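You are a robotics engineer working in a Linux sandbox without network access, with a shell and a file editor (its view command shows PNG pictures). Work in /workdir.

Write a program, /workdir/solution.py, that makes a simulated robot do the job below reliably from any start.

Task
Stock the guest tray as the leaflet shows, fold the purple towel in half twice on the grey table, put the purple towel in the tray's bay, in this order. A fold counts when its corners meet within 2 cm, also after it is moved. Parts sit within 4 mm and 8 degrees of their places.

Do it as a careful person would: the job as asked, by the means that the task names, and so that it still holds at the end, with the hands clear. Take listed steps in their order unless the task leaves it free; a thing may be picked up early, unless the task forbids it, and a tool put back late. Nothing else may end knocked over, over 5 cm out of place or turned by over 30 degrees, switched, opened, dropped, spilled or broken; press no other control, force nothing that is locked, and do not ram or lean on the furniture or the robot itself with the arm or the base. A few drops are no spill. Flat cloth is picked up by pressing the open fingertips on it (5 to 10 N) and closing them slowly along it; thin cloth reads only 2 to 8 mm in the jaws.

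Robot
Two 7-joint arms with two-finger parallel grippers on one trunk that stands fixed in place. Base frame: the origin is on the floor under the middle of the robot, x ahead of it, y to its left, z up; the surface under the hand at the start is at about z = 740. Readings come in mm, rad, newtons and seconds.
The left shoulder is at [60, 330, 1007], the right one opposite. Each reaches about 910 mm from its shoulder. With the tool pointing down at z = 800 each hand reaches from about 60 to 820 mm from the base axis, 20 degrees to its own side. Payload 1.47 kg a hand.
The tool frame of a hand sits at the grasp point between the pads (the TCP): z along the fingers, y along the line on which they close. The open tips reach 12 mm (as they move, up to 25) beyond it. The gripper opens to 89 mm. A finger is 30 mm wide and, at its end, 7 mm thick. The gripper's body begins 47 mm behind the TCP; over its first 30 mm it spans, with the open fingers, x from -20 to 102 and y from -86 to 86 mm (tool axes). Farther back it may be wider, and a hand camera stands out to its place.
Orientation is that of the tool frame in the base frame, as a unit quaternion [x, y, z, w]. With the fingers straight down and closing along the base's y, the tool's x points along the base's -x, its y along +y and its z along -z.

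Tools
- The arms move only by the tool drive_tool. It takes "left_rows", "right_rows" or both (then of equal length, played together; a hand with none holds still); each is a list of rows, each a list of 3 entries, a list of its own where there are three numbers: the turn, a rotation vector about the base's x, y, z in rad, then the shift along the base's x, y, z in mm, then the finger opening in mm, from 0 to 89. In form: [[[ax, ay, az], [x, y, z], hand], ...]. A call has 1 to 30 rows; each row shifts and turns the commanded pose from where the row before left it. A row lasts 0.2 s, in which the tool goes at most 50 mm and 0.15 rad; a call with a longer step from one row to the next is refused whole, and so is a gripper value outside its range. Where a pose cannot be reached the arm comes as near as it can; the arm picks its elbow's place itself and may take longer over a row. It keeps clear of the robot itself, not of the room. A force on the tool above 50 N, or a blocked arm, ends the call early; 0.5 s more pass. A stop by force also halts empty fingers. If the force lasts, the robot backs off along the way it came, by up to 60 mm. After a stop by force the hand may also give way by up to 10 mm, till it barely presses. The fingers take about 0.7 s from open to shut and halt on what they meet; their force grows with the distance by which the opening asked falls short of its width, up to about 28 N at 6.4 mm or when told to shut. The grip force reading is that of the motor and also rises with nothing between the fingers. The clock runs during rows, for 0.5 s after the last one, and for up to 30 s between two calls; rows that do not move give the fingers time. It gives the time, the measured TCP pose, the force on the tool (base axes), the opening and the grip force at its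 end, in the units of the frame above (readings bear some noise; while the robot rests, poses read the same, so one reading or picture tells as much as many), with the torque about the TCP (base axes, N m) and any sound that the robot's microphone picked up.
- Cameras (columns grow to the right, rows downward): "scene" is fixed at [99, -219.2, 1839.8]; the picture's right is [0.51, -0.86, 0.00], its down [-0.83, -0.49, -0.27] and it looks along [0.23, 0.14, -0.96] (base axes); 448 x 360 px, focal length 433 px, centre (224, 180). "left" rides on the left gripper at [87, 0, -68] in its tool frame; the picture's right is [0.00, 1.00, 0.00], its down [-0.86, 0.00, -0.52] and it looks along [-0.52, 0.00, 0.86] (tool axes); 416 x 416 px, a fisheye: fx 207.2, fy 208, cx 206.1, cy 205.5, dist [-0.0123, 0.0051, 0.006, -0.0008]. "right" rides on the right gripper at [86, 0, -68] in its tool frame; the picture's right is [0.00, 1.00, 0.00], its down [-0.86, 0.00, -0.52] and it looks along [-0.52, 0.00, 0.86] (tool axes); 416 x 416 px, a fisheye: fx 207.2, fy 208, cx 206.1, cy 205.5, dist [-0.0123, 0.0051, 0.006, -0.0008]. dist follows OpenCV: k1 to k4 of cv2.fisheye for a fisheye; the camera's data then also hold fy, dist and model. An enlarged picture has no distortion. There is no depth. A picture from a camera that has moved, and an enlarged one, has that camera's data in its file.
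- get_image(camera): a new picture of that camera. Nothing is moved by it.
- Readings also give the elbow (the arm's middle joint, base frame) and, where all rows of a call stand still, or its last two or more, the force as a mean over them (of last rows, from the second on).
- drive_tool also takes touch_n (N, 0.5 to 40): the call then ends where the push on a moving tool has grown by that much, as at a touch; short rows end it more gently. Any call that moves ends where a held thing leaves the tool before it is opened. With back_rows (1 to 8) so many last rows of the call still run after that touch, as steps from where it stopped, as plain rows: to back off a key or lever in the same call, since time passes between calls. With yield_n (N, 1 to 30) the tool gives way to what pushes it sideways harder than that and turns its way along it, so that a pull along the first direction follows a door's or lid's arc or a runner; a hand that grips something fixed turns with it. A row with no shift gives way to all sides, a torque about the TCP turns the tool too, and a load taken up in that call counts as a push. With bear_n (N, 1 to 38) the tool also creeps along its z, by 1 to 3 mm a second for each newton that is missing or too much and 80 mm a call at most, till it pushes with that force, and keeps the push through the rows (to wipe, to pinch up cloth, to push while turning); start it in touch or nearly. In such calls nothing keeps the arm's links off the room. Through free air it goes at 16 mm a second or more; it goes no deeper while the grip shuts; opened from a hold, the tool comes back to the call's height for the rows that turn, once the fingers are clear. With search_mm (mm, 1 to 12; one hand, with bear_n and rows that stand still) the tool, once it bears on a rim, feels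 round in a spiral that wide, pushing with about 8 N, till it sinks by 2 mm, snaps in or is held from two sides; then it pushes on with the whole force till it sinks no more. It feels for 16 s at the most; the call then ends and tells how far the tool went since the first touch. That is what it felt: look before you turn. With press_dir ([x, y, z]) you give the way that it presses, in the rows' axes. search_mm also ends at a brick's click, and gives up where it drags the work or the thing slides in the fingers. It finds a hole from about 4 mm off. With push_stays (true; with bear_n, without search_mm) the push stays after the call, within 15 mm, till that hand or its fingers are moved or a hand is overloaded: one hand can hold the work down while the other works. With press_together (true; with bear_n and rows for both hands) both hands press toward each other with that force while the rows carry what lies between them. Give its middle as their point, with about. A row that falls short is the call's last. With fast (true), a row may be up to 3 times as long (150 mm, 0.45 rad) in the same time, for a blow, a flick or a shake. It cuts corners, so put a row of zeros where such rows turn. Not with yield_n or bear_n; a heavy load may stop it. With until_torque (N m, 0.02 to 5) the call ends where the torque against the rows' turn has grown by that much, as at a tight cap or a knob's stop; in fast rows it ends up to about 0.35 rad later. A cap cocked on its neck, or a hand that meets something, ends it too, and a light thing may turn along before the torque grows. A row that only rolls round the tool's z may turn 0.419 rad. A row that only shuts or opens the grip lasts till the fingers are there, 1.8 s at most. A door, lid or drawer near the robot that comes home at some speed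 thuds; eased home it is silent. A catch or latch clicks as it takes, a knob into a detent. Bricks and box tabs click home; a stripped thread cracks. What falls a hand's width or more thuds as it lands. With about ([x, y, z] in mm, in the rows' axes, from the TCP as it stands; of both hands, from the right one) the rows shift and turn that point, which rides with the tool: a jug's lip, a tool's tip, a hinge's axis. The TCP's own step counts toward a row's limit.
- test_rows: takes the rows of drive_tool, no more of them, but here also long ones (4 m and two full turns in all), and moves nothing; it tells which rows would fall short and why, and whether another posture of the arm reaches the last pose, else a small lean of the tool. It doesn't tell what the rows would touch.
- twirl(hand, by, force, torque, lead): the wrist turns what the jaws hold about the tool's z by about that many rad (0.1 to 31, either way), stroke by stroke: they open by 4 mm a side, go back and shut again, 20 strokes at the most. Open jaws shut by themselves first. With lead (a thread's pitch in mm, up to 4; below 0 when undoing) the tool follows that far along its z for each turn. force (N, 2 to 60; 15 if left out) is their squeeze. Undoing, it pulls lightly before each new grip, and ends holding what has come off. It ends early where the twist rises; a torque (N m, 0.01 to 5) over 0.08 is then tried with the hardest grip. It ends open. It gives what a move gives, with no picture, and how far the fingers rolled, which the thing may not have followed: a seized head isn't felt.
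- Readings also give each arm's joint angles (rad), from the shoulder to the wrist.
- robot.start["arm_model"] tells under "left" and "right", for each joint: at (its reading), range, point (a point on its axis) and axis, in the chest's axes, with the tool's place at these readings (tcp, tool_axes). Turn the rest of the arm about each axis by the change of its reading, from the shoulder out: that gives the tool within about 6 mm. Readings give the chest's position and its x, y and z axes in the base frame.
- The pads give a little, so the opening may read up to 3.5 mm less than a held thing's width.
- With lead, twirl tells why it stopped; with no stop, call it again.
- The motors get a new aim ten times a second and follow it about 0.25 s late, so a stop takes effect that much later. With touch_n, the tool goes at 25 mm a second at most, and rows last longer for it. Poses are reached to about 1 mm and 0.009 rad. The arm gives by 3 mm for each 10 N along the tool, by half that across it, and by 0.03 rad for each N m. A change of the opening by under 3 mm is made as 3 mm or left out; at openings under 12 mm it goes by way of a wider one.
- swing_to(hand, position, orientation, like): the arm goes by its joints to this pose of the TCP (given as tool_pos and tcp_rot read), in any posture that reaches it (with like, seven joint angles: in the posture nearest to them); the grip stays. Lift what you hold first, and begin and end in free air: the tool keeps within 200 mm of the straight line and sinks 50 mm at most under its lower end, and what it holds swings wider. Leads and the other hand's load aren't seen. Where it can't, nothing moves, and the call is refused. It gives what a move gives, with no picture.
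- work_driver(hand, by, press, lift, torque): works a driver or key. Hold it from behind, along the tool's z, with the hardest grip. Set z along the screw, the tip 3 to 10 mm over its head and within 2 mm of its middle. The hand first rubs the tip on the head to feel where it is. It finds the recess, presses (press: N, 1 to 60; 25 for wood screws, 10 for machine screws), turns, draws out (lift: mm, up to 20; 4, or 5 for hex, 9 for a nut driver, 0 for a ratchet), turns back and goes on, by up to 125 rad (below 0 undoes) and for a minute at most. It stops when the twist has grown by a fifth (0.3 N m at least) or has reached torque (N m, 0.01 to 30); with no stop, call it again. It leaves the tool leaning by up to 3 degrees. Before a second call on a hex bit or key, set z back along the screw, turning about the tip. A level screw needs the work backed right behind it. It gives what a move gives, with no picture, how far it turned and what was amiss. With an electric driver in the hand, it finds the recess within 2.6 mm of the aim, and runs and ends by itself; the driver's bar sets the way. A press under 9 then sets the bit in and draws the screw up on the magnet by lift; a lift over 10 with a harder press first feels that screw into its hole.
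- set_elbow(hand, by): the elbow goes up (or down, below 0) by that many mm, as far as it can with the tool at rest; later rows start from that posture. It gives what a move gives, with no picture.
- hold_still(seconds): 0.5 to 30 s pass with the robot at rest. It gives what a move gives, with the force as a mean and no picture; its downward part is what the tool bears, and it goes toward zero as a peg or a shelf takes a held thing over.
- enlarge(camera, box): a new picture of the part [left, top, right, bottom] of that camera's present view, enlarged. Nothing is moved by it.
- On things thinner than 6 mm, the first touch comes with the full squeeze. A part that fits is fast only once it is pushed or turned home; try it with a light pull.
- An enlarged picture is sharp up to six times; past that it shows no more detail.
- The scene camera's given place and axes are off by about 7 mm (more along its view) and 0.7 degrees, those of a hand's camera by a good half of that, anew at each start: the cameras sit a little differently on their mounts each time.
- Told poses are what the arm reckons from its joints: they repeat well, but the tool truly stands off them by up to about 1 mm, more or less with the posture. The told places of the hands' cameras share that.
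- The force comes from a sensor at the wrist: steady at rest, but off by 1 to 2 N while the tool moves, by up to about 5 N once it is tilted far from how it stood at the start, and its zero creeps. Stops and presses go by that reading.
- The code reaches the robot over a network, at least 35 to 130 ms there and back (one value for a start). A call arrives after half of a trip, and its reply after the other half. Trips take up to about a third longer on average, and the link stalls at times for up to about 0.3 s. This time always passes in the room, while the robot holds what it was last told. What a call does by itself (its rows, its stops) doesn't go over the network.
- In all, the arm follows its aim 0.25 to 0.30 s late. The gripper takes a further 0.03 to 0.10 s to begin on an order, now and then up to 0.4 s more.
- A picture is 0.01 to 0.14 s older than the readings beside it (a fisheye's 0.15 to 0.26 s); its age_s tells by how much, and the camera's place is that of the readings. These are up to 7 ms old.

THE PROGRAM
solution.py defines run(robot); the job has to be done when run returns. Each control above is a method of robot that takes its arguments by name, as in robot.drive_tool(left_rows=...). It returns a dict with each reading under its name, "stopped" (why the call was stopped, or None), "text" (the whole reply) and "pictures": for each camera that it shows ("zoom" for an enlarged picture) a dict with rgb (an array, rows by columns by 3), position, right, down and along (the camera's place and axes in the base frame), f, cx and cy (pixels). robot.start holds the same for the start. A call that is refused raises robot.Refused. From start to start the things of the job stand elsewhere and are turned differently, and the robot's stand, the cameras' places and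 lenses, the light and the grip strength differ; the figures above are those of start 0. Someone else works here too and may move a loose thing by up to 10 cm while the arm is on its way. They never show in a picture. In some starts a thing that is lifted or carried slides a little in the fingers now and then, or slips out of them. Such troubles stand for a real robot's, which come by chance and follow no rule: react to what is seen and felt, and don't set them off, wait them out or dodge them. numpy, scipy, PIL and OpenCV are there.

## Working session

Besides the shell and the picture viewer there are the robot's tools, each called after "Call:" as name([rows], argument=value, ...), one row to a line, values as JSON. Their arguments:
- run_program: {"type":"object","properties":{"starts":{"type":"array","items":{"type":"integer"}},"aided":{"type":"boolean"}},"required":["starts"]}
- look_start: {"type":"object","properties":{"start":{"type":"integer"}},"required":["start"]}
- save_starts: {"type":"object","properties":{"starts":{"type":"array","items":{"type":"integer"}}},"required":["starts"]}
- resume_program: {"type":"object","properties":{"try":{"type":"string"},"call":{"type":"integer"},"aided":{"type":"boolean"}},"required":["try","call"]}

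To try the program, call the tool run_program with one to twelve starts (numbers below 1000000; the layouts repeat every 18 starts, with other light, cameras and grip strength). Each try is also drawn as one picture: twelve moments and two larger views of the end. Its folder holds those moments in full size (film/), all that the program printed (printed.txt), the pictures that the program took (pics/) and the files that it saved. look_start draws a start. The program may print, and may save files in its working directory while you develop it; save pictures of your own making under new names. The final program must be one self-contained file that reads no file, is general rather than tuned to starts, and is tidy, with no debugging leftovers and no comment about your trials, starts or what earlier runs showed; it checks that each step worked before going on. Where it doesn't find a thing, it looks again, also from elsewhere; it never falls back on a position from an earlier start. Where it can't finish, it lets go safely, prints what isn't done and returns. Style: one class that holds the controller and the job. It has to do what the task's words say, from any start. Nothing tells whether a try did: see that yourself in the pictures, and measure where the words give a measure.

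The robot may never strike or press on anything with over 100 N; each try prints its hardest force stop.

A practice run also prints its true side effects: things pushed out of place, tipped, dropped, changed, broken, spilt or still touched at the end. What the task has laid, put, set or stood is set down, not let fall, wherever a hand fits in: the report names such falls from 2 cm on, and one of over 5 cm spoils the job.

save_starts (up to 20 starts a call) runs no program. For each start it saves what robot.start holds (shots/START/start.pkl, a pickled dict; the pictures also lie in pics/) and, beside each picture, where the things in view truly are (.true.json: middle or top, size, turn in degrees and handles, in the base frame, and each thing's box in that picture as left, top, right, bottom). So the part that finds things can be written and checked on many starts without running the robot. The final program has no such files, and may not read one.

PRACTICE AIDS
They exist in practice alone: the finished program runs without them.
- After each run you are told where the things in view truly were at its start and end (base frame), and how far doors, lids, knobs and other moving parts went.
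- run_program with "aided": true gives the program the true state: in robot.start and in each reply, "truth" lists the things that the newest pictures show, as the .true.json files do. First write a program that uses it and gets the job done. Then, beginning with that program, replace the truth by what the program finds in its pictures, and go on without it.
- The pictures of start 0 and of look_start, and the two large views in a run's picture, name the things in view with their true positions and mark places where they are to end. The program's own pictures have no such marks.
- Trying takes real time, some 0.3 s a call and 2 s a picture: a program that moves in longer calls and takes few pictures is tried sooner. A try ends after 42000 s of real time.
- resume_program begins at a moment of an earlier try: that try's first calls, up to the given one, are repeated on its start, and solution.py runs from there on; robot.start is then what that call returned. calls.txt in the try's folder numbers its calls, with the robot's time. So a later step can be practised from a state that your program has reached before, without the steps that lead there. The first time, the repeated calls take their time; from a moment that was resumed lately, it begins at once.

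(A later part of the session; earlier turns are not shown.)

Call:
run_program(starts=[400,401,402,403,404,405,406,407,408,409,410,411])

```text
start 400: the program ran to its end; ended at 685 s after 433 calls; force stops 0; side effects: none; picture: runs/072_start400/film.png
truly, at the start (base frame, mm): bamboo guest tray middle [454.0, -364.0, 752.0], turned -94.0 degrees; white soap dish middle [285.0, 385.0, 758.0], turned 141.0 degrees; bamboo soap rack middle [441.0, 402.0, 753.0], turned 159.0 degrees; orange guest soap middle [314.0, 290.0, 762.0], turned 82.0 degrees; blue tooth mug middle [434.0, 211.0, 790.0], turned -103.0 degrees; green guest bottle middle [271.0, 225.0, 790.0], turned 128.0 degrees; pink guest bottle middle [351.0, 210.0, 763.0], turned -14.0 degrees; yellow guest bottle middle [439.0, 99.0, 786.0], turned 3.0 degrees; purple towel middle [409.0, 6.0, 744.0], its own corners [[270.0, 164.0, 753.0], [216.0, -76.0, 743.0], [547.0, -149.0, 743.0], [596.0, 85.0, 744.0]], 99% lying open; grey table top [645.0, -70.0, 740.0], turned -90.0 degrees; tray's bay top [458.0, -309.0, 747.0], turned -94.0 degrees; guest tray leaflet middle [710.0, -120.0, 873.0], turned -90.0 degrees; toiletries board middle [353.0, 278.0, 744.0], turned -91.0 degrees
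truly, at the end (base frame, mm): bamboo guest tray middle [454.0, -364.0, 752.0], turned -94.0 degrees; white soap dish middle [360.0, -445.0, 768.0], turned -94.0 degrees; bamboo soap rack middle [362.0, -444.0, 767.0], turned -94.0 degrees; orange guest soap middle [363.0, -445.0, 785.0], turned -95.0 degrees; blue tooth mug middle [443.0, -451.0, 788.0], turned -178.0 degrees; green guest bottle middle [512.0, -420.0, 788.0], turned 38.0 degrees; pink guest bottle middle [549.0, -459.0, 788.0], turned -92.0 degrees; yellow guest bottle middle [507.0, -491.0, 788.0], turned -73.0 degrees; purple towel middle [455.0, -309.0, 762.0], its own corners [[388.0, -255.0, 750.0], [385.0, -248.0, 773.0], [387.0, -240.0, 756.0], [390.0, -242.0, 751.0]], 27% lying open; grey table top [645.0, -70.0, 740.0], turned -90.0 degrees; tray's bay top [458.0, -309.0, 747.0], turned -94.0 degrees; toiletries board middle [354.0, 278.0, 744.0], turned -91.0 degrees

start 401: the program ran to its end; ended at 611 s after 398 calls; force stops 0; side effects: none; picture: runs/072_start401/film.png
truly, at the start (base frame, mm): bamboo guest tray middle [490.0, -386.0, 752.0], turned -174.0 degrees; white soap dish middle [343.0, 423.0, 758.0], turned -40.0 degrees; bamboo soap rack middle [352.0, 227.0, 753.0], turned 136.0 degrees; orange guest soap middle [305.0, 338.0, 760.0], turned -6.0 degrees; blue tooth mug middle [482.0, 390.0, 790.0], turned 20.0 degrees; green guest bottle middle [389.0, 330.0, 790.0], turned 67.0 degrees; pink guest bottle middle [470.0, 508.0, 754.0], turned 180.0 degrees; yellow guest bottle middle [367.0, 98.0, 758.0], turned -179.0 degrees; purple towel middle [500.0, -7.0, 744.0], its own corners [[326.0, 116.0, 743.0], [327.0, -131.0, 743.0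], [666.0, -126.0, 756.0], [667.0, 115.0, 759.0]], 100% lying open; grey table top [695.0, -20.0, 740.0], turned -90.0 degrees; tray's bay top [544.0, -380.0, 747.0], turned -174.0 degrees; toiletries board middle [400.0, 310.0, 744.0], turned -90.0 degrees; guest tray leaflet middle [760.0, -70.0, 873.0], turned -90.0 degrees
truly, at the end (base frame, mm): bamboo guest tray middle [490.0, -386.0, 752.0], turned -174.0 degrees; white soap dish middle [396.0, -309.0, 768.0], turned -174.0 degrees; bamboo soap rack middle [396.0, -310.0, 767.0], turned 6.0 degrees; orange guest soap middle [394.0, -310.0, 785.0], turned 6.0 degrees; blue tooth mug middle [403.0, -390.0, 788.0], turned -79.0 degrees; green guest bottle middle [445.0, -453.0, 788.0], turned -13.0 degrees; pink guest bottle middle [411.0, -495.0, 788.0], turned -136.0 degrees; yellow guest bottle middle [375.0, -459.0, 788.0], turned 34.0 degrees; purple towel middle [542.0, -375.0, 762.0], its own corners [[586.0, -301.0, 750.0], [590.0, -297.0, 775.0], [600.0, -299.0, 755.0], [593.0, -293.0, 752.0]], 26% lying open; grey table top [695.0, -20.0, 740.0], turned -90.0 degrees; tray's bay top [544.0, -380.0, 747.0], turned -174.0 degrees; toiletries board middle [400.0, 310.0, 744.0], turned -90.0 degrees

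start 402: the program ran to its end; ended at 563 s after 336 calls; force stops 0; side effects: none; picture: runs/072_start402/film.png
truly, at the start (base frame, mm): bamboo guest tray middle [457.0, -470.0, 752.0], turned -85.0 degrees; white soap dish middle [419.0, 293.0, 758.0], turned -161.0 degrees; bamboo soap rack middle [309.0, 304.0, 750.0], turned -78.0 degrees; orange guest soap middle [355.0, 185.0, 762.0], turned 0.0 degrees; blue tooth mug middle [463.0, 112.0, 790.0], turned -104.0 degrees; green guest bottle middle [346.0, 83.0, 790.0], turned -167.0 degrees; pink guest bottle middle [371.0, 11.0, 790.0], turned -77.0 degrees; yellow guest bottle middle [430.0, -54.0, 758.0], turned 0.0 degrees; purple towel middle [466.0, -153.0, 743.0], its own corners [[302.0, -15.0, 743.0], [283.0, -262.0, 743.0], [625.0, -286.0, 743.0], [649.0, -46.0, 744.0]], 100% lying open; grey table top [695.0, -170.0, 740.0], turned -90.0 degrees; tray's bay top [453.0, -415.0, 747.0], turned -85.0 degrees; toiletries board middle [400.0, 160.0, 744.0], turned -90.0 degrees; guest tray leaflet middle [760.0, -220.0, 873.0], turned -90.0 degrees
truly, at the end (base frame, mm): bamboo guest tray middle [457.0, -470.0, 752.0], turned -85.0 degrees; white soap dish middle [379.0, -564.0, 768.0], turned 95.0 degrees; bamboo soap rack middle [380.0, -564.0, 767.0], turned 95.0 degrees; orange guest soap middle [380.0, -565.0, 785.0], turned -85.0 degrees; blue tooth mug middle [460.0, -557.0, 788.0], turned -178.0 degrees; green guest bottle middle [523.0, -517.0, 788.0], turned 124.0 degrees; pink guest bottle middle [566.0, -549.0, 788.0], turned -154.0 degrees; yellow guest bottle middle [530.0, -587.0, 788.0], turned -86.0 degrees; purple towel middle [457.0, -407.0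, 761.0], its own corners [[538.0, -452.0, 750.0], [530.0, -463.0, 774.0], [529.0, -471.0, 755.0], [535.0, -465.0, 751.0]], 27% lying open; grey table top [695.0, -170.0, 740.0], turned -90.0 degrees; tray's bay top [453.0, -415.0, 747.0], turned -85.0 degrees; toiletries board middle [400.0, 160.0, 744.0], turned -90.0 degrees

start 403: the program ran to its end; ended at 603 s after 384 calls; force stops 0; side effects: none; picture: runs/072_start403/film.png
truly, at the start (base frame, mm): bamboo guest tray middle [421.0, -399.0, 752.0], turned 83.0 degrees; white soap dish middle [412.0, 462.0, 757.0], turned 143.0 degrees; bamboo soap rack middle [432.0, 352.0, 753.0], turned 112.0 degrees; orange guest soap middle [315.0, 331.0, 762.0], turned 0.0 degrees; blue tooth mug middle [406.0, 247.0, 790.0], turned -90.0 degrees; green guest bottle middle [255.0, 388.0, 781.0], turned 140.0 degrees; pink guest bottle middle [334.0, 211.0, 790.0], turned 12.0 degrees; yellow guest bottle middle [399.0, 89.0, 758.0], turned -175.0 degrees; purple towel middle [406.0, 30.0, 744.0], its own corners [[262.0, 184.0, 751.0], [212.0, -58.0, 742.0], [550.0, -120.0, 743.0], [599.0, 117.0, 744.0]], 100% lying open; grey table top [645.0, -20.0, 740.0], turned -90.0 degrees; tray's bay top [414.0, -453.0, 747.0], turned 83.0 degrees; toiletries board middle [360.0, 306.0, 744.0], turned -90.0 degrees; guest tray leaflet middle [710.0, -70.0, 873.0], turned -90.0 degrees
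truly, at the end (base frame, mm): bamboo guest tray middle [421.0, -399.0, 752.0], turned 83.0 degrees; white soap dish middle [515.0, -322.0, 768.0], turned 83.0 degrees; bamboo soap rack middle [516.0, -322.0, 767.0], turned 84.0 degrees; orange guest soap middle [515.0, -321.0, 785.0], turned -96.0 degrees; blue tooth mug middle [436.0, -313.0, 788.0], turned -149.0 degrees; green guest bottle middle [365.0, -340.0, 788.0], turned 58.0 degrees; pink guest bottle middle [331.0, -300.0, 788.0], turned -36.0 degrees; yellow guest bottle middle [373.0, -271.0, 788.0], turned 138.0 degrees; purple towel middle [412.0, -447.0, 761.0], its own corners [[338.0, -394.0, 750.0], [341.0, -391.0, 776.0], [343.0, -383.0, 759.0], [342.0, -385.0, 750.0]], 26% lying open; grey table top [645.0, -20.0, 740.0], turned -90.0 degrees; tray's bay top [414.0, -453.0, 747.0], turned 83.0 degrees; toiletries board middle [360.0, 306.0, 744.0], turned -90.0 degrees

start 404: the program ran to its end; ended at 573 s after 367 calls; force stops 0; side effects: none; picture: runs/072_start404/film.png
truly, at the start (base frame, mm): bamboo guest tray middle [472.0, -346.0, 752.0], turned 112.0 degrees; white soap dish middle [387.0, 452.0, 758.0], turned -107.0 degrees; bamboo soap rack middle [448.0, 345.0, 753.0], turned -90.0 degrees; orange guest soap middle [307.0, 332.0, 760.0], turned -1.0 degrees; blue tooth mug middle [445.0, 250.0, 790.0], turned -90.0 degrees; green guest bottle middle [531.0, 173.0, 754.0], turned 92.0 degrees; pink guest bottle middle [362.0, 268.0, 790.0], turned -133.0 degrees; yellow guest bottle middle [440.0, 180.0, 790.0], turned 0.0 degrees; purple towel middle [499.0, -6.0, 744.0], its own corners [[326.0, 119.0, 743.0], [325.0, -129.0, 743.0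], [665.0, -127.0, 754.0], [668.0, 114.0, 760.0]], 100% lying open; grey table top [695.0, -20.0, 740.0], turned -90.0 degrees; tray's bay top [492.0, -397.0, 747.0], turned 112.0 degrees; toiletries board middle [400.0, 310.0, 744.0], turned -90.0 degrees; guest tray leaflet middle [760.0, -70.0, 873.0], turned -90.0 degrees
truly, at the end (base frame, mm): bamboo guest tray middle [472.0, -346.0, 752.0], turned 112.0 degrees; white soap dish middle [518.0, -233.0, 768.0], turned 112.0 degrees; bamboo soap rack middle [517.0, -234.0, 767.0], turned 111.0 degrees; orange guest soap middle [518.0, -234.0, 785.0], turned -69.0 degrees; blue tooth mug middle [444.0, -262.0, 788.0], turned -86.0 degrees; green guest bottle middle [396.0, -321.0, 788.0], turned -24.0 degrees; pink guest bottle middle [345.0, -304.0, 788.0], turned 160.0 degrees; yellow guest bottle middle [369.0, -255.0, 788.0], turned -43.0 degrees; purple towel middle [489.0, -397.0, 762.0], its own corners [[406.0, -376.0, 750.0], [399.0, -376.0, 775.0], [397.0, -366.0, 757.0], [399.0, -367.0, 752.0]], 26% lying open; grey table top [695.0, -20.0, 740.0], turned -90.0 degrees; tray's bay top [492.0, -397.0, 747.0], turned 112.0 degrees; toiletries board middle [400.0, 310.0, 744.0], turned -90.0 degrees

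start 405: the program ran to its end; ended at 629 s after 390 calls; force stops 0; side effects: none; picture: runs/072_start405/film.png
truly, at the start (base frame, mm): bamboo guest tray middle [474.0, -427.0, 752.0], turned -167.0 degrees; white soap dish middle [362.0, 419.0, 756.0], turned -152.0 degrees; bamboo soap rack middle [448.0, 295.0, 753.0], turned -90.0 degrees; orange guest soap middle [324.0, 279.0, 762.0], turned -144.0 degrees; blue tooth mug middle [445.0, 200.0, 790.0], turned -90.0 degrees; green guest bottle middle [412.0, 34.0, 758.0], turned -178.0 degrees; pink guest bottle middle [526.0, 362.0, 754.0], turned -90.0 degrees; yellow guest bottle middle [460.0, 116.0, 795.0], turned 76.0 degrees; purple towel middle [474.0, 0.0, 744.0], its own corners [[321.0, 145.0, 753.0], [286.0, -99.0, 743.0], [625.0, -142.0, 743.0], [659.0, 97.0, 744.0]], 100% lying open; grey table top [695.0, -70.0, 740.0], turned -90.0 degrees; tray's bay top [527.0, -415.0, 747.0], turned -167.0 degrees; toiletries board middle [400.0, 260.0, 744.0], turned -90.0 degrees; guest tray leaflet middle [760.0, -120.0, 873.0], turned -90.0 degrees
truly, at the end (base frame, mm): bamboo guest tray middle [474.0, -427.0, 752.0], turned -167.0 degrees; white soap dish middle [370.0, -362.0, 768.0], turned -166.0 degrees; bamboo soap rack middle [369.0, -365.0, 767.0], turned -166.0 degrees; orange guest soap middle [371.0, -364.0, 785.0], turned -167.0 degrees; blue tooth mug middle [388.0, -441.0, 788.0], turned -164.0 degrees; green guest bottle middle [437.0, -499.0, 788.0], turned 143.0 degrees; pink guest bottle middle [411.0, -545.0, 788.0], turned 6.0 degrees; yellow guest bottle middle [369.0, -515.0, 788.0], turned -9.0 degrees; purple towel middle [525.0,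 -406.0, 761.0], its own corners [[555.0, -321.0, 750.0], [560.0, -321.0, 775.0], [572.0, -321.0, 757.0], [567.0, -318.0, 752.0]], 28% lying open; grey table top [695.0, -70.0, 740.0], turned -90.0 degrees; tray's bay top [527.0, -415.0, 747.0], turned -167.0 degrees; toiletries board middle [400.0, 260.0, 744.0], turned -90.0 degrees

start 406: the program ran to its end; ended at 564 s after 342 calls; force stops 0; side effects: none; picture: runs/072_start406/film.png
truly, at the start (base frame, mm): bamboo guest tray middle [416.0, -436.0, 752.0], turned 75.0 degrees; white soap dish middle [344.0, 412.0, 758.0], turned -80.0 degrees; bamboo soap rack middle [437.0, 260.0, 750.0], turned -82.0 degrees; orange guest soap middle [324.0, 309.0, 762.0], turned -34.0 degrees; blue tooth mug middle [384.0, 145.0, 790.0], turned -79.0 degrees; green guest bottle middle [327.0, 207.0, 790.0], turned 3.0 degrees; pink guest bottle middle [409.0, 363.0, 790.0], turned -84.0 degrees; yellow guest bottle middle [288.0, 143.0, 790.0], turned 59.0 degrees; purple towel middle [436.0, -33.0, 744.0], its own corners [[269.0, 100.0, 743.0], [257.0, -147.0, 743.0], [598.0, -162.0, 749.0], [613.0, 79.0, 756.0]], 100% lying open; grey table top [645.0, -70.0, 740.0], turned -90.0 degrees; tray's bay top [402.0, -489.0, 747.0], turned 75.0 degrees; guest tray leaflet middle [695.0, -173.0, 873.0], turned -90.0 degrees; toiletries board middle [350.0, 260.0, 744.0], turned -90.0 degrees
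truly, at the end (base frame, mm): bamboo guest tray middle [416.0, -436.0, 752.0], turned 75.0 degrees; white soap dish middle [522.0, -374.0, 768.0], turned -105.0 degrees; bamboo soap rack middle [521.0, -375.0, 767.0], turned -105.0 degrees; orange guest soap middle [523.0, -374.0, 785.0], turned -105.0 degrees; blue tooth mug middle [445.0, -353.0, 788.0], turned -140.0 degrees; green guest bottle middle [369.0, -370.0, 788.0], turned -107.0 degrees; pink guest bottle middle [342.0, -326.0, 788.0], turned -90.0 degrees; yellow guest bottle middle [389.0, -301.0, 788.0], turned -1.0 degrees; purple towel middle [401.0, -486.0, 761.0], its own corners [[345.0, -419.0, 750.0], [349.0, -411.0, 776.0], [350.0, -406.0, 756.0], [346.0, -407.0, 750.0]], 27% lying open; grey table top [645.0, -70.0, 740.0], turned -90.0 degrees; tray's bay top [402.0, -489.0, 747.0], turned 75.0 degrees; toiletries board middle [350.0, 260.0, 744.0], turned -90.0 degrees

start 407: the program ran to its end; ended at 649 s after 442 calls; force stops 0; side effects: none; picture: runs/072_start407/film.png
truly, at the start (base frame, mm): bamboo guest tray middle [435.0, -424.0, 752.0], turned 92.0 degrees; white soap dish middle [287.0, 382.0, 758.0], turned -88.0 degrees; bamboo soap rack middle [407.0, 295.0, 753.0], turned -86.0 degrees; orange guest soap middle [314.0, 279.0, 762.0], turned 4.0 degrees; blue tooth mug middle [410.0, 200.0, 790.0], turned -86.0 degrees; green guest bottle middle [235.0, 162.0, 754.0], turned -81.0 degrees; pink guest bottle middle [345.0, 157.0, 790.0], turned 177.0 degrees; yellow guest bottle middle [435.0, 383.0, 790.0], turned -37.0 degrees; purple towel middle [452.0, -45.0, 744.0], its own corners [[276.0, 75.0, 743.0], [282.0, -172.0, 743.0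], [618.0, -161.0, 760.0], [618.0, 80.0, 760.0]], 100% lying open; grey table top [645.0, -70.0, 740.0], turned -90.0 degrees; tray's bay top [437.0, -478.0, 747.0], turned 92.0 degrees; toiletries board middle [361.0, 257.0, 744.0], turned -86.0 degrees; guest tray leaflet middle [710.0, -120.0, 873.0], turned -90.0 degrees
truly, at the end (base frame, mm): bamboo guest tray middle [434.0, -424.0, 752.0], turned 92.0 degrees; white soap dish middle [517.0, -333.0, 768.0], turned 92.0 degrees; bamboo soap rack middle [517.0, -333.0, 767.0], turned -89.0 degrees; orange guest soap middle [516.0, -334.0, 785.0], turned -88.0 degrees; blue tooth mug middle [437.0, -335.0, 788.0], turned -151.0 degrees; green guest bottle middle [372.0, -374.0, 788.0], turned -73.0 degrees; pink guest bottle middle [329.0, -339.0, 788.0], turned 124.0 degrees; yellow guest bottle middle [368.0, -303.0, 788.0], turned -106.0 degrees; purple towel middle [430.0, -480.0, 761.0], its own corners [[356.0, -430.0, 750.0], [355.0, -427.0, 775.0], [357.0, -416.0, 757.0], [355.0, -419.0, 752.0]], 26% lying open; grey table top [645.0, -70.0, 740.0], turned -90.0 degrees; tray's bay top [436.0, -478.0, 747.0], turned 92.0 degrees; toiletries board middle [361.0, 257.0, 744.0], turned -87.0 degrees

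start 408: the program ran to its end; ended at 541 s after 342 calls; force stops 0; side effects: none; picture: runs/072_start408/film.png
truly, at the start (base frame, mm): bamboo guest tray middle [409.0, -391.0, 752.0], turned -85.0 degrees; white soap dish middle [305.0, 396.0, 758.0], turned 70.0 degrees; bamboo soap rack middle [406.0, 278.0, 753.0], turned -92.0 degrees; orange guest soap middle [279.0, 142.0, 762.0], turned -169.0 degrees; blue tooth mug middle [399.0, 184.0, 790.0], turned -92.0 degrees; green guest bottle middle [279.0, 231.0, 790.0], turned -77.0 degrees; pink guest bottle middle [361.0, 118.0, 790.0], turned 56.0 degrees; yellow guest bottle middle [410.0, 435.0, 754.0], turned -5.0 degrees; purple towel middle [439.0, -49.0, 743.0], its own corners [[266.0, 75.0, 743.0], [266.0, -173.0, 743.0], [608.0, -169.0, 743.0], [612.0, 72.0, 749.0]], 100% lying open; grey table top [645.0, -70.0, 740.0], turned -90.0 degrees; tray's bay top [404.0, -337.0, 747.0], turned -85.0 degrees; toiletries board middle [357.0, 245.0, 744.0], turned -92.0 degrees; guest tray leaflet middle [710.0, -120.0, 873.0], turned -90.0 degrees
truly, at the end (base frame, mm): bamboo guest tray middle [409.0, -391.0, 752.0], turned -85.0 degrees; white soap dish middle [331.0, -487.0, 768.0], turned -85.0 degrees; bamboo soap rack middle [332.0, -487.0, 767.0], turned 96.0 degrees; orange guest soap middle [332.0, -487.0, 785.0], turned 96.0 degrees; blue tooth mug middle [412.0, -479.0, 788.0], turned -177.0 degrees; green guest bottle middle [475.0, -438.0, 788.0], turned -154.0 degrees; pink guest bottle middle [518.0, -469.0, 788.0], turned -18.0 degrees; yellow guest bottle middle [481.0, -508.0, 788.0], turned -22.0 degrees; purple towel middle [412.0, -333.0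, 762.0], its own corners [[482.0, -386.0, 750.0], [489.0, -384.0, 773.0], [484.0, -399.0, 758.0], [486.0, -395.0, 752.0]], 27% lying open; grey table top [645.0, -70.0, 740.0], turned -90.0 degrees; tray's bay top [404.0, -337.0, 747.0], turned -85.0 degrees; toiletries board middle [357.0, 245.0, 744.0], turned -92.0 degrees

start 409: the program ran to its end; ended at 574 s after 365 calls; force stops 0; side effects: none; picture: runs/072_start409/film.png
truly, at the start (base frame, mm): bamboo guest tray middle [399.0, -321.0, 752.0], turned 96.0 degrees; white soap dish middle [332.0, 475.0, 758.0], turned 3.0 degrees; bamboo soap rack middle [429.0, 415.0, 753.0], turned -178.0 degrees; orange guest soap middle [266.0, 397.0, 761.0], turned 0.0 degrees; blue tooth mug middle [406.0, 307.0, 790.0], turned -87.0 degrees; green guest bottle middle [488.0, 526.0, 754.0], turned 99.0 degrees; pink guest bottle middle [326.0, 275.0, 790.0], turned 137.0 degrees; yellow guest bottle middle [289.0, 220.0, 790.0], turned 34.0 degrees; purple towel middle [451.0, 50.0, 744.0], its own corners [[276.0, 173.0, 743.0], [279.0, -75.0, 743.0], [617.0, -68.0, 757.0], [618.0, 173.0, 760.0]], 100% lying open; grey table top [645.0, 30.0, 740.0], turned -90.0 degrees; tray's bay top [405.0, -375.0, 747.0], turned 96.0 degrees; toiletries board middle [358.0, 364.0, 744.0], turned -87.0 degrees; guest tray leaflet middle [710.0, -20.0, 873.0], turned -90.0 degrees
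truly, at the end (base frame, mm): bamboo guest tray middle [399.0, -321.0, 752.0], turned 96.0 degrees; white soap dish middle [474.0, -224.0, 768.0], turned -83.0 degrees; bamboo soap rack middle [474.0, -226.0, 767.0], turned 97.0 degrees; orange guest soap middle [473.0, -224.0, 785.0], turned -84.0 degrees; blue tooth mug middle [395.0, -234.0, 788.0], turned 163.0 degrees; green guest bottle middle [332.0, -277.0, 788.0], turned -56.0 degrees; pink guest bottle middle [289.0, -246.0, 788.0], turned 155.0 degrees; yellow guest bottle middle [323.0, -206.0, 788.0], turned -6.0 degrees; purple towel middle [414.0, -372.0, 762.0], its own corners [[488.0, -421.0, 750.0], [491.0, -421.0, 772.0], [486.0, -434.0, 758.0], [492.0, -431.0, 754.0]], 27% lying open; grey table top [645.0, 30.0, 740.0], turned -90.0 degrees; tray's bay top [405.0, -375.0, 747.0], turned 96.0 degrees; toiletries board middle [358.0, 364.0, 744.0], turned -87.0 degrees

start 410: the program ran to its end; ended at 598 s after 368 calls; force stops 0; side effects: none; picture: runs/072_start410/film.png
truly, at the start (base frame, mm): bamboo guest tray middle [429.0, -343.0, 752.0], turned -104.0 degrees; white soap dish middle [301.0, 403.0, 758.0], turned -65.0 degrees; bamboo soap rack middle [439.0, 322.0, 750.0], turned -93.0 degrees; orange guest soap middle [351.0, 281.0, 762.0], turned 32.0 degrees; blue tooth mug middle [395.0, 200.0, 790.0], turned -90.0 degrees; green guest bottle middle [335.0, 204.0, 790.0], turned -14.0 degrees; pink guest bottle middle [381.0, 125.0, 790.0], turned -70.0 degrees; yellow guest bottle middle [481.0, 122.0, 754.0], turned 90.0 degrees; purple towel middle [438.0, -35.0, 743.0], its own corners [[271.0, 98.0, 743.0], [259.0, -150.0, 743.0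], [602.0, -163.0, 743.0], [616.0, 77.0, 753.0]], 100% lying open; grey table top [645.0, -70.0, 740.0], turned -90.0 degrees; tray's bay top [442.0, -290.0, 747.0], turned -104.0 degrees; toiletries board middle [350.0, 260.0, 744.0], turned -90.0 degrees; guest tray leaflet middle [711.0, -104.0, 873.0], turned -90.0 degrees
truly, at the end (base frame, mm): bamboo guest tray middle [429.0, -343.0, 752.0], turned -104.0 degrees; white soap dish middle [324.0, -408.0, 768.0], turned 77.0 degrees; bamboo soap rack middle [327.0, -408.0, 767.0], turned 77.0 degrees; orange guest soap middle [326.0, -409.0, 785.0], turned -104.0 degrees; blue tooth mug middle [404.0, -426.0, 788.0], turned -164.0 degrees; green guest bottle middle [478.0, -408.0, 788.0], turned -80.0 degrees; pink guest bottle middle [506.0, -453.0, 788.0], turned -134.0 degrees; yellow guest bottle middle [460.0, -478.0, 788.0], turned -45.0 degrees; purple towel middle [440.0, -288.0, 762.0], its own corners [[380.0, -225.0, 750.0], [383.0, -216.0, 774.0], [387.0, -211.0, 755.0], [385.0, -214.0, 750.0]], 26% lying open; grey table top [645.0, -70.0, 740.0], turned -90.0 degrees; tray's bay top [442.0, -290.0, 747.0], turned -104.0 degrees; toiletries board middle [350.0, 260.0, 744.0], turned -90.0 degrees

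start 411: the program ran to its end; ended at 604 s after 374 calls; force stops 0; side effects: none; picture: runs/072_start411/film.png
truly, at the start (base frame, mm): bamboo guest tray middle [405.0, -239.0, 752.0], turned -104.0 degrees; white soap dish middle [341.0, 504.0, 758.0], turned -149.0 degrees; bamboo soap rack middle [441.0, 434.0, 753.0], turned -74.0 degrees; orange guest soap middle [316.0, 405.0, 762.0], turned -2.0 degrees; blue tooth mug middle [387.0, 332.0, 790.0], turned 90.0 degrees; green guest bottle middle [324.0, 317.0, 790.0], turned -95.0 degrees; pink guest bottle middle [283.0, 254.0, 790.0], turned 4.0 degrees; yellow guest bottle middle [379.0, 186.0, 754.0], turned 177.0 degrees; purple towel middle [446.0, 14.0, 746.0], its own corners [[268.0, 133.0, 743.0], [287.0, -113.0, 756.0], [614.0, -101.0, 753.0], [613.0, 140.0, 753.0]], 97% lying open; grey table top [645.0, 30.0, 740.0], turned -90.0 degrees; tray's bay top [418.0, -186.0, 747.0], turned -104.0 degrees; guest tray leaflet middle [710.0, -20.0, 873.0], turned -90.0 degrees; toiletries board middle [360.0, 379.0, 744.0], turned -92.0 degrees
truly, at the end (base frame, mm): bamboo guest tray middle [405.0, -239.0, 752.0], turned -104.0 degrees; white soap dish middle [300.0, -304.0, 768.0], turned 76.0 degrees; bamboo soap rack middle [302.0, -305.0, 767.0], turned -104.0 degrees; orange guest soap middle [303.0, -304.0, 785.0], turned -104.0 degrees; blue tooth mug middle [381.0, -324.0, 788.0], turned -49.0 degrees; green guest bottle middle [454.0, -305.0, 788.0], turned 170.0 degrees; pink guest bottle middle [484.0, -349.0, 788.0], turned -71.0 degrees; yellow guest bottle middle [438.0, -374.0, 788.0], turned 126.0 degrees; purple towel middle [411.0, -184.0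, 760.0], its own corners [[353.0, -113.0, 750.0], [350.0, -117.0, 773.0], [361.0, -104.0, 759.0], [354.0, -104.0, 754.0]], 27% lying open; grey table top [645.0, 30.0, 740.0], turned -90.0 degrees; tray's bay top [418.0, -186.0, 747.0], turned -104.0 degrees; toiletries board middle [360.0, 379.0, 744.0], turned -92.0 degrees
```

```bash
cd /workdir; ls runs/072_start400 runs/072_start400/film | head -40; cat runs/072_start4*/printed.txt; grep -h "SPREAD\|HALF\|PEEK free" runs/071_start1[0-4]*/out.txt | cut -c1-220 | head -30; cat dev/mf.py; cat dev/debug.py
```

```text
runs/072_start400:
calls.txt
film
film.png
pics
printed.txt
solution.py

runs/072_start400/film:
00_0s.png
01_28s.png
02_68s.png
03_104s.png
04_131s.png
05_165s.png
06_208s.png
07_257s.png
08_318s.png
09_443s.png
10_556s.png
11_685s.png
    pic84 towel [321.2   1.7 740. ] yaw -1 r0.97 size [143.2 251.3] c0 err [3.7 7.2] HALF left [ 4.  6. 11.] right [-4. 11. 10.] top 16
    pic87 towel [318.1  66.  740. ] yaw -1 r0.92 size [174.9 133.2] c0 err [ 3.  10.5]   0,  0, 3   2,  5, 8   5, 12,14   7, -1,27 top 33 SPREAD 14 at [231. 122.] -0deg
    pic89 towel [354.9  35.1 740. ] yaw -1 r0.93 size [175.4 130.7] c0 err [ 3.6 12.1]   0,  0, 3   1,  6, 8   5, 13,14   6, -1,27 top 32 SPREAD 15 at [267.  89.] -1deg
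    PEEK free    w55.2 F -0.9 tips  -50  40 117 |  -74  53   3 | -74  63   6 | -74  66  12 | -79  52  26 | mid [-5. -3. 15.] top 34 S15
    pic102 towel [ 428.9 -415.8  740. ] yaw -11 r0.91 size [171.3 127.8] c0 err [-2.2 11.5]   0,  0,10   0, 10,13  -1, 13,19  -4, -1,33 top 41 SPREAD 15 at [ 361. -350.] -13deg BAY mid [-57.   6.  22.] c0 [-2. 75. 10.] t
    pic82 towel [368.5  -7.3 740. ] yaw -2 r0.96 size [143.1 250.1] c0 err [2.2 6.3] HALF left [ 2.  5. 12.] right [-8. 13. 12.] top 19
    pic85 towel [371.9  61.1 740. ] yaw -2 r0.92 size [172.3 130.4] c0 err [ 3.3 12. ]   0,  0, 3   1,  5, 8   5, 13,12  11,  4,26 top 34 SPREAD 14 at [285. 116.] -2deg
    pic87 towel [396.6  36.  740. ] yaw -2 r0.91 size [173.5 130.4] c0 err [ 2.4 11. ]   0,  0, 3   0,  5, 8   4, 13,12  10,  3,27 top 33 SPREAD 14 at [311.  92.] -3deg
    PEEK free    w55.2 F  0.5 tips  -50  40 117 |  -71  52   3 | -72  61   5 | -70  64  11 | -73  55  27 | mid [-3. -5. 14.] top 37 S12
    pic100 towel [ 538.8 -382.1  740. ] yaw 1 r0.91 size [128.  168.5] c0 err [-113.5    5.5]   0,  0,10  -2,  8,12  -1, 11,18  -3,  2,34 top 44 SPREAD 12 at [ 589. -305.] -92deg BAY mid [-49.  -3.  21.] c0 [-106.  -71. 
    pic71 towel [ 370.4 -152.3  740. ] yaw -4 r0.95 size [144.8 249.8] c0 err [5.1 5.2] HALF left [ 5.  6. 13.] right [-8. 17. 17.] top 20
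    pic74 towel [374.3 -86.7 740. ] yaw -5 r0.92 size [172.8 131.3] c0 err [ 6.2 11.8]   0,  0, 3   1,  6, 8   8, 14,12  17,  6,30 top 37 SPREAD 19 at [289. -28.] -5deg
    pic76 towel [390.5 -95.1 740. ] yaw -6 r0.92 size [174.  130.6] c0 err [ 5.8 11.6]   0,  0, 3   1,  7, 8   8, 14,12  17,  6,30 top 34 SPREAD 19 at [307. -36.] -6deg
    PEEK free    w55.2 F  0.4 tips  -50  40 117 |  -77  52   3 | -77  63   4 | -72  67   7 | -75  58  26 | mid [-9. -5. 15.] top 32 S16
    pic89 towel [ 455.3 -408.1  740. ] yaw -3 r0.90 size [170.6 127.1] c0 err [-158.6  115.8]   0,  0,10  -1, 10,11   2, 16,14   1,  7,33 top 39 SPREAD 16 at [ 533. -461.] 175deg BAY mid [-59.   8.  22.] c0 [-3. 76. 10.]
    pic81 towel [327.8  -2.1 740. ] yaw -4 r0.95 size [144.5 252.6] c0 err [7.1 5.9] HALF left [ 8.  7. 10.] right [-0. 16. 18.] top 22
    pic84 towel [331.1  60.5 740. ] yaw -3 r0.93 size [172.2 129.8] c0 err [7.8 7.8]   0,  0, 3   5,  7, 7  10, 11,11  11,  1,26 top 39 SPREAD 16 at [243. 122.] -4deg
    pic86 towel [349.3  57.6 740. ] yaw -4 r0.92 size [173.  130.1] c0 err [8.2 9.9]   0,  0, 3   5,  7, 7  10, 11,12  11,  1,26 top 38 SPREAD 16 at [261. 118.] -4deg
    PEEK free    w54.5 F -0.2 tips  -50  40 117 |  -80  52   3 | -81  61   7 | -72  66  10 | -80  53  26 | mid [-8. -4. 15.] top 32 S16
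    pic99 towel [ 415.6 -448.8  740. ] yaw -10 r0.89 size [173.5 129.2] c0 err [-147.5  135. ]   0,  0,10  -1,  8,14   5, 14,17   0,  0,33 top 39 SPREAD 16 at [ 488. -513.] 167deg BAY mid [-49.  -8.  22.] c0 [-105.  -80.
    pic78 towel [375.1 -23.4 740. ] yaw -2 r0.96 size [143.9 251. ] c0 err [4.9 7.9] HALF left [ 6.  7. 10.] right [-6. 16. 12.] top 17
    pic81 towel [376.4  43.5 740. ] yaw -1 r0.92 size [171.2 131.4] c0 err [ 6.3 11.6]   0,  0, 3   4,  7, 6   6, 12,11   8,  3,26 top 36 SPREAD 14 at [287.  98.] -1deg
    pic83 towel [393.4  17.1 740. ] yaw 0 r0.92 size [174.1 130.1] c0 err [ 5.1 12.2]   0,  0, 3   4,  8, 7   5, 12,11   7,  3,26 top 35 SPREAD 13 at [305.  70.] -2deg
    PEEK free    w54.4 F -0.7 tips   51 -39 117 |   83 -51   3 |  77 -64   4 |  76 -65  10 |  80 -57  27 | mid [11.  6. 14.] top 34 S16
    pic96 towel [ 519.1 -409.4  740. ] yaw 7 r0.92 size [126.3 172.1] c0 err [-111.3  -10.6]   0,  0,10   4, 13,11   5, 15,17   2,  6,34 top 41 SPREAD 16 at [ 558. -322.] -86deg BAY mid [-49. -12.  21.] c0 [-105.  -84.  
    pic77 towel [319.7 -34.2 740. ] yaw -3 r0.95 size [145.4 249.7] c0 err [2.5 4.4] HALF left [ 2.  6. 12.] right [-6. 14. 13.] top 19
    pic80 towel [322.9  28.5 740. ] yaw -4 r0.91 size [172.2 131.7] c0 err [4.4 9.6]   0,  0, 3   0,  6, 8   6, 10,12  12, -1,30 top 34 SPREAD 14 at [237.  90.] -2deg
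    pic82 towel [358.2  -8.  740. ] yaw -5 r0.91 size [171.  131.5] c0 err [4.9 8.2]   0,  0, 3   0,  6, 8   7, 10,12  13, -1,30 top 33 SPREAD 14 at [273.  55.] -3deg
    PEEK free    w54.8 F -0.3 tips  -50  39 117 |  -75  51   3 | -80  62   4 | -80  62  10 | -79  53  26 | mid [-3.  4. 14.] top 34 S12
    pic95 towel [ 402.9 -486.1  740. ] yaw -13 r0.91 size [169.8 128.5] c0 err [-4.  11.9]   0,  0,10  -5, 11,11  -5, 11,17  -4,  1,33 top 41 SPREAD 12 at [ 342. -419.] -16deg BAY mid [-51.   4.  21.] c0 [-3. 75. 10.] tu
import sys,re,glob,pickle,numpy as np
exec(''.join(open(f).read() for f in sorted(glob.glob('/workdir/src/[a-b]_*.py'))))
NAMES={'dish':'white soap dish','rack':'bamboo soap rack','soap':'orange guest soap','mug':'blue tooth mug','green':'green guest bottle','pink':'pink guest bottle','yellow':'yellow guest bottle','tray':'bamboo guest tray'}
for run in sys.argv[1:]:
  for d in sorted(glob.glob('/workdir/runs/%s_start*'%run),key=lambda d:int(d.split('start')[1])):
    f=open(d+'/views.pkl','rb'); T=None
    try:
        while 1: T=pickle.load(f)['truth'] or T
    except EOFError: pass
    L=open(d+'/out.txt').read().split('\n'); seen={}
    for i,l in enumerate(L):
        if l.strip().startswith('misfit'):
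            v=[float(x) for x in re.findall(r'[\d.]+',l)]
            if v[0]<15: seen.setdefault(L[i-1].split()[1],[]).append('%.1f'%v[0])
    out='%s %3s'%(run,d.split('start')[1])
    if T and NAMES['tray'] in T:
        t=T[NAMES['tray']]; P=frame([*t['centre'][:2],740],turn(UP*np.radians(t['yaw'])))
    for n in('dish','rack','soap','mug'):
        out+=' | %s %-8s'%(n,','.join(seen.get(n,[])))
        if T and NAMES[n] in T: e=inward(P,T[NAMES[n]]['centre'])-SEATS[n]; out+=' true %4.1f %4.1f %4.1f %2.0fdeg'%(*e,(T[NAMES[n]]['yaw']-t['yaw']+90)%180-90 if n!='mug' else 0)
    print(out+' | '+' '.join(','.join(seen.get(n,[])) for n in BOTTLES))


# ---- dev only
import pickle, time, traceback, builtins
def log(*a):
    with open('out.txt','a') as f: builtins.print(*a,file=f)
np.set_printoptions(precision=1,suppress=True,linewidth=200)
NAMES={'dish':'white soap dish','rack':'bamboo soap rack','soap':'orange guest soap','mug':'blue tooth mug','green':'green guest bottle','pink':'pink guest bottle','yellow':'yellow guest bottle','tray':'bamboo guest tray','board':'toiletries board','towel':'purple towel','leaflet':'guest tray leaflet'}
def fk(m,q):
    P=np.array(m['point'],float); A=np.array(m['axis'],float)
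    for i in range(7):
        r=turn(A[i]*(q[i]-m['at'][i])); P[i+1:]=(P[i+1:]-P[i])@r.T+P[i]; A[i+1:]=A[i+1:]@r.T
    return P,A
class Spy:
    elbow=wrist=0
    def __init__(s,robot): s.r=robot; s.start=robot.start; s.Refused=robot.Refused; s.calls=0; s.truth={}; s.pics=0
    def __getattr__(s,k):
        def call(**a):
            s.calls+=1; r=getattr(s.r,k)(**a); s.last=r
            if k in('get_image','enlarge'):
                T=r.get('truth') or []; T=T['things'] if isinstance(T,dict) else T
                s.truth={t['name']:t for t in T} if k=='get_image' and a['camera']=='scene' else {**s.truth,**{t['name']:t for t in T}}
            if 'left_joint angles' in r and 'arm_model' in s.start:
                P,A=fk(s.start['arm_model']['left'],r['left_joint angles']); e=max((P[3]+150*A[3])[1],0); w=(P[5]+120*A[5])[1]
                s.elbow=max(s.elbow,e); s.wrist=max(s.wrist,w)
                if k not in('get_image','enlarge','test_rows') and ('left_rows' in a or a.get('hand')=='left'):
                    with open('joints.txt','a') as f: builtins.print('c%d t%.0f %s'%(s.calls,r['clock'],k[:5]),'tool %4d %4d %4d'%tuple(r['left_tool_pos']),'q',' '.join('%5.2f'%x for x in r['left_joint angles']),'elbow %4d %4d %4d'%tuple(r['left_elbow']),'bulge %d %d'%(e,w),(r.get('stopped') or '')[:50],file=f)
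            if r.get('stopped'): log('      stop:',r['stopped'][:70])
            if k=='test_rows' and 'every row' not in r['text']: log('      test:',r['text'][:150])
            if 'sound' in r and r['sound']: log('      sound:',r['sound'])
            return r
        return call
class Debug(GuestTrayJob):
    depth=0
    def look(s,hand,*a,**k):
        v=super().look(hand,*a,**k); r=s.robot
        pickle.dump(dict(n=r.pics,hand=hand,picture=next(iter(r.last['pictures'].values())),tool=v.tool,width=s.width(hand),correction=v.camera.correction.copy(),grey=v.camera.grey,
                         things={n:t.pose for n,t in s.things.items()},truth=dict(r.truth),clock=s.reading['clock']),open('views.pkl','ab'))
        r.pics+=1; return v
    def note(s,t):
        super().note(t); s.tell(t)
    def tell(s,t):
        T=s.robot.truth.get(NAMES.get(t.name)); e=''
        if T and t.name=='towel': e='size %s '%t.size+('err %s'%(t.corners-T['own_corners'])[:,:2].round().astype(int).tolist() if t.size[0]>260 else 'c0 err %s '%(t.corners[0]-T['own_corners'][0])[:2]+s.stack())
        elif T and t.name=='leaflet': e='err %s'%(t.pose[:2,3]-T['centre'][:2]+[96.5,0])
        elif T: e='err %s tilt %.0f/%s yaw %.1f'%((t.pose[:3,3]-T['centre'])[:3 if t.name in PARTS else 2],np.degrees(np.arccos(min(1,t.pose[2,2]))),T['tilt'],(np.degrees(heading(t.pose[:3,0]))-T['yaw']+90)%180-90 if t.name not in ROUND else 0)
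        log('    pic%d %s %s yaw %.0f r%.2f'%(s.robot.pics-1,t.name,t.pose[:3,3],np.degrees(heading(t.pose[:3,0])),t.rating),e)
        pickle.dump(dict(n=s.robot.pics-1,name=t.name,pose=t.pose),open('notes.pkl','ab'))
    def stack(s):
        T=s.robot.truth.get('purple towel')
        if not T: return ''
        c=np.array(T['own_corners']); m=np.array(T['centre']); g=m-c.mean(0); sp=np.linalg.norm((c[:,None]-c[None])[...,:2],axis=2).max()
        an=heading(g)+np.arctan2(61,86) if sp<100 else heading(c[0]-c[1])-np.pi/2; L=(c-c[0])@turn(UP*an)
        if sp>100: return 'HALF left %s right %s top %d'%((L[3]-L[0]).round(),(L[2]-L[1]).round(),T['top_z']-740)
        out=' '.join('%3d,%3d,%2d'%(*L[i,:2],c[i,2]-740) for i in(0,3,2,1))+' top %d SPREAD %.0f at %s %.0fdeg'%(T['top_z']-740,sp,c[0,:2],np.degrees(an))
        tr=s.things['tray'].pose
        if abs(inward(tr,m)[:2]).max()<140: out+=' BAY mid %s c0 %s turn %.0f'%(inward(tr,m).round(),inward(tr,c[0]).round(),np.degrees(wrap(an-heading(tr[:3,0])-np.pi/2)))
        return out
    def check_hold(s,hands,n):
        log('    hold',[(s.width(h),s.reading[h+'_grip_force'],round(s.pose(h)[2,3])) for h in hands]); super().check_hold(hands,n)
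    def peek(s,tag,h='right'):
        s.look(h); T=s.robot.truth['purple towel']; tr=s.things['towel'].pose; t=inward(tr,backed(s.pose(h),-25)[:3,3]); c=inward(tr,T['own_corners'])[[0,3,2,1]]
        log('    PEEK %-7s w%4.1f tips %4d%4d%4d |'%(tag,s.width(h),*t),' |'.join('%4d%4d%4d'%tuple(x.round()) for x in c),'| mid',inward(tr,T['centre']).round(),'top %d'%(T['top_z']-740))
    def pinch(s,grips,*a):
        super().pinch(grips,*a)
    def scoop(s,h,place,u,side):
        s.peek('before'); log('   scoop side',side); d=s.drive
        def dr(p,*a,**k):
            r=d(p,*a,**k)
            if 'bear_n' in k: log('    BEAR first %.1f second %.1f lean %.2f'%(s.fingertip_place(h,u)[2]-740,s.fingertip_place(h,-u)[2]-740,np.linalg.norm(posture(h,s.pose(h))[0])),s.reading[h+'_ft_force'],s.reading[h+'_grip_force'])
            return r
        s.drive=dr
        try: super().scoop(h,place,u,side)
        finally: del s.drive
        s.peek('pinched')
    def final(s):
        s.travel('right',s.station(*np.clip(s.things['tray'].pose[:2,3],(340,-520),(480,0)),0,935),89); s.look('right'); log('FINAL',s.stack())
    def slide_towel(s,spot,n):
        if spot is not None: log('    SLIDE',n,(spot-s.things['towel'].pose)[:2,3])
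        return super().slide_towel(spot,n)
    def release(s,sides,*a):
        if len(a)==5: s.bpeek('down'); log('   side',sides)
        super().release(sides,*a)
        if len(a)==5: s.bpeek('free')
    def quick(s):
        T=s.robot.start['truth']; T={t['name']:t for t in (T['things'] if isinstance(T,dict) else T)}
        s.swing("right", pointing_down((400, -380, 1000), 0)); s.swing("left", pointing_down((400, 290, 1000), -np.pi / 2)); s.note(find_walls([s.look("left")]))
        views=s.survey(); T.update(s.robot.truth)
        for h in HANDS: calibrate_on_fingers(views[h])
        for n in('tray','board'): s.things[n]=make_thing(n,frame([*T[NAMES[n]]['centre'][:2],TABLE],turn(UP*np.radians(T[NAMES[n]]['yaw']))))
        for n in ROUND: s.things[n]=make_thing(n,frame(T[NAMES[n]]['centre'])) if T[NAMES[n]]['centre'][2]>775 else make_thing(n,frame([500,900,700]))
        s.things['leaflet']=make_thing('leaflet',frame(np.r_[T[NAMES['leaflet']]['centre'][:2],TABLE]-[96.5,0,0])); s.brink=T['grey table']['top'][0]-415
        fit([s.things['tray']],views['right'],[],(3,2,1.5,1),LEVEL_DOUBT,camera=s.cameras['right'])
        R={n:s.things.pop(n) for n in ROUND}; s.note(find_towel(views['left']+views['right'],6)); s.fold_towel(); s.things.update(R); s.carry_towel()
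    def stock_tray(s):
        if not CFG.get('towel'): super().stock_tray()
    def lower(s,goal,entry,direct):
        if direct and CFG.get('offset') and s.load.name in('dish',*ROUND) and s.load.name not in CFG: CFG[s.load.name]=1; goal=shifted(goal,goal[:3,1]*CFG['offset'])
        return super().lower(goal,entry,direct)
    def measure_tray(s,h,*a):
        if s.load and s.load.name=='bundle': s.bpeek('hang')
        super().measure_tray(h,*a)
    def inspect(s,*a):
        if CFG.get('towel'): s.seated=set(PARTS); return s.look_around('right',s.things['tray'].pose[:3,3])
        v=super().inspect(*a)
        for n in('soap',*ROUND):
            t=refit_expected(n,s.seat(n),v,s.others(n),[np.eye(4)]); log('    inspect',n,'r%.2f'%t.rating,misfit(n,t.pose,s.seat(n))*[1,1,57.3])
        return v
    def prepare(s):
        super().prepare()
        for n in('tray','board'): s.tell(s.things[n])
        for h in HANDS: log('   cam',h,s.cameras[h].correction[:3,3],1e3*Rotation.from_matrix(s.cameras[h].correction[:3,:3]).as_rotvec())
    def plan(s,*a):
        p=super().plan(*a)
        if p: log('   plan',p.name,p.hand,'direct' if p.direct else p.goal[:3,3],'cost %.1f w%.0f/%.0f'%(p.cost,p.width,p.slack),'lean/swivel',np.array([[np.linalg.norm(posture(p.hand,q)[0]),posture(p.hand,q)[1]] for q in(p.take,p.put)]).ravel())
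        return p
    def set_grip(s,h,o):
        super().set_grip(h,o); log('    grip %.0f -> %.1f %.0fN'%(o,s.width(h),s.reading[h+'_grip_force']),s.pose(h)[:3,3],'F',s.reading[h+'_ft_force'])
    def measure_load(s,*a):
        old=s.load.hold; super().measure_load(*a)
        log('    hold change',(s.load.hold-old)[:3,3],np.degrees(turn_between(old,s.load.hold)))
    def drive(s,paths,*a,**k):
        r=super().drive(paths,*a,**k)
        if 'touch_n' in k or k.get('step')==10:
            for h,p in paths.items(): log('    ','touch' if 'touch_n' in k else 'servo',r,(s.pose(h)-p[-1])[:3,3],1e3*turn_between(p[-1],s.pose(h)),'F',s.reading[h+'_ft_force'])
        return r
    def check(s,h,n):
        super().check(h,n); log('    misfit',misfit(n,s.things[n].pose,s.seat(n))*[1,1,57.3],n in s.seated)
def bpeek(s,tag):
    h='right'; s.look(h); T=s.robot.truth['purple towel']; tr=s.things['tray'].pose@frame(BAY,turn(UP*np.pi/2)); c=inward(tr,T['own_corners'])[[0,3,2,1]]
    if c[0,1]*0+(c[:,0].mean()-inward(tr,T['centre'])[0])>0 and not hasattr(s,'flip'): s.flip=True
    s.flip=getattr(s,'flip',False)
    if s.flip: tr=tr@frame(rotation=turn(UP*np.pi)); c=inward(tr,T['own_corners'])[[0,3,2,1]]
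    t=inward(tr,backed(s.pose(h),-fingertip(s.width(h)))[:3,3]); sp=np.linalg.norm((c[:,None]-c[None])[...,:2],axis=2).max()
    log('    PEEK %-7s w%4.1f F%5.1f tips %4d%4d%4d |'%(tag,s.width(h),s.reading[h+'_ft_force'][2],*t),' |'.join('%4d%4d%4d'%tuple(x.round()) for x in c),'| mid',inward(tr,T['centre']).round(),'top %d S%.0f'%(T['top_z']-747,sp))
Debug.bpeek=bpeek

def traced(name):
    f=getattr(Debug,name)
    def g(s,*a,**k):
        log('%s%s %s [t%.0f c%d cpu%.0f]'%(' '*s.depth,name,' '.join(str(x) for x in a if isinstance(x,(str,bool,int))),s.reading['clock'],s.robot.calls,time.process_time())); s.depth+=1
        try: return f(s,*a,**k)
        except Exception as e:
            if not hasattr(e,'told'): e.told=1; log('  !! TROUBLE',repr(e)[:200])
            raise
        finally: s.depth-=1
    setattr(Debug,name,g)
for name in 'prepare stock pick put search let_go swing feel fold_towel stow_towel arrange_towel inspect fold_near fold_left carry_towel pinch release look_at_towel'.split():
    if hasattr(Debug,name): traced(name)
CFG={}
_tm=towel_misfit
def towel_misfit(*a):
    r=_tm(*a); log('    stretch %.0f'%r); return r
def run(robot):
    if 'state' not in CFG: CFG.update(CFGS.get(round(float(robot.start['pictures']['scene']['position'][0]+robot.start['pictures']['scene']['position'][1]),1),{}))
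    globals().update(CFG.get('set',{})); log('CFG',{k:v for k,v in CFG.items() if k!='state'})
    job=Debug(Spy(robot))
    try:
        if 'state' in CFG:
            import base64; S=pickle.loads(base64.b64decode(CFG['state'])); job.things={n:make_thing(n,p) for n,p in S['things'].items()}; job.brink=S['brink']
            for h in HANDS: job.cameras[h].correction,job.cameras[h].grey=S[h]
            job.seats={n:inverse(S['things']['tray'])@S['things'][n] for n in PARTS if n in S['things']}; job.seated=set(job.seats)
            for name in CFG['steps']: getattr(job,name)()
        elif CFG.get('xp'): getattr(job,CFG['xp'])()
        elif CFG.get('towel'): job.quick()
        else: job.work()
    except Exception: log(traceback.format_exc()); builtins.print('CRASH')
    log('END t%.0f calls %d pics %d cpu %.0f'%(job.reading['clock'],job.robot.calls,job.robot.pics,time.process_time()),'left bulges %.0f %.0f'%(job.robot.elbow,job.robot.wrist))
```

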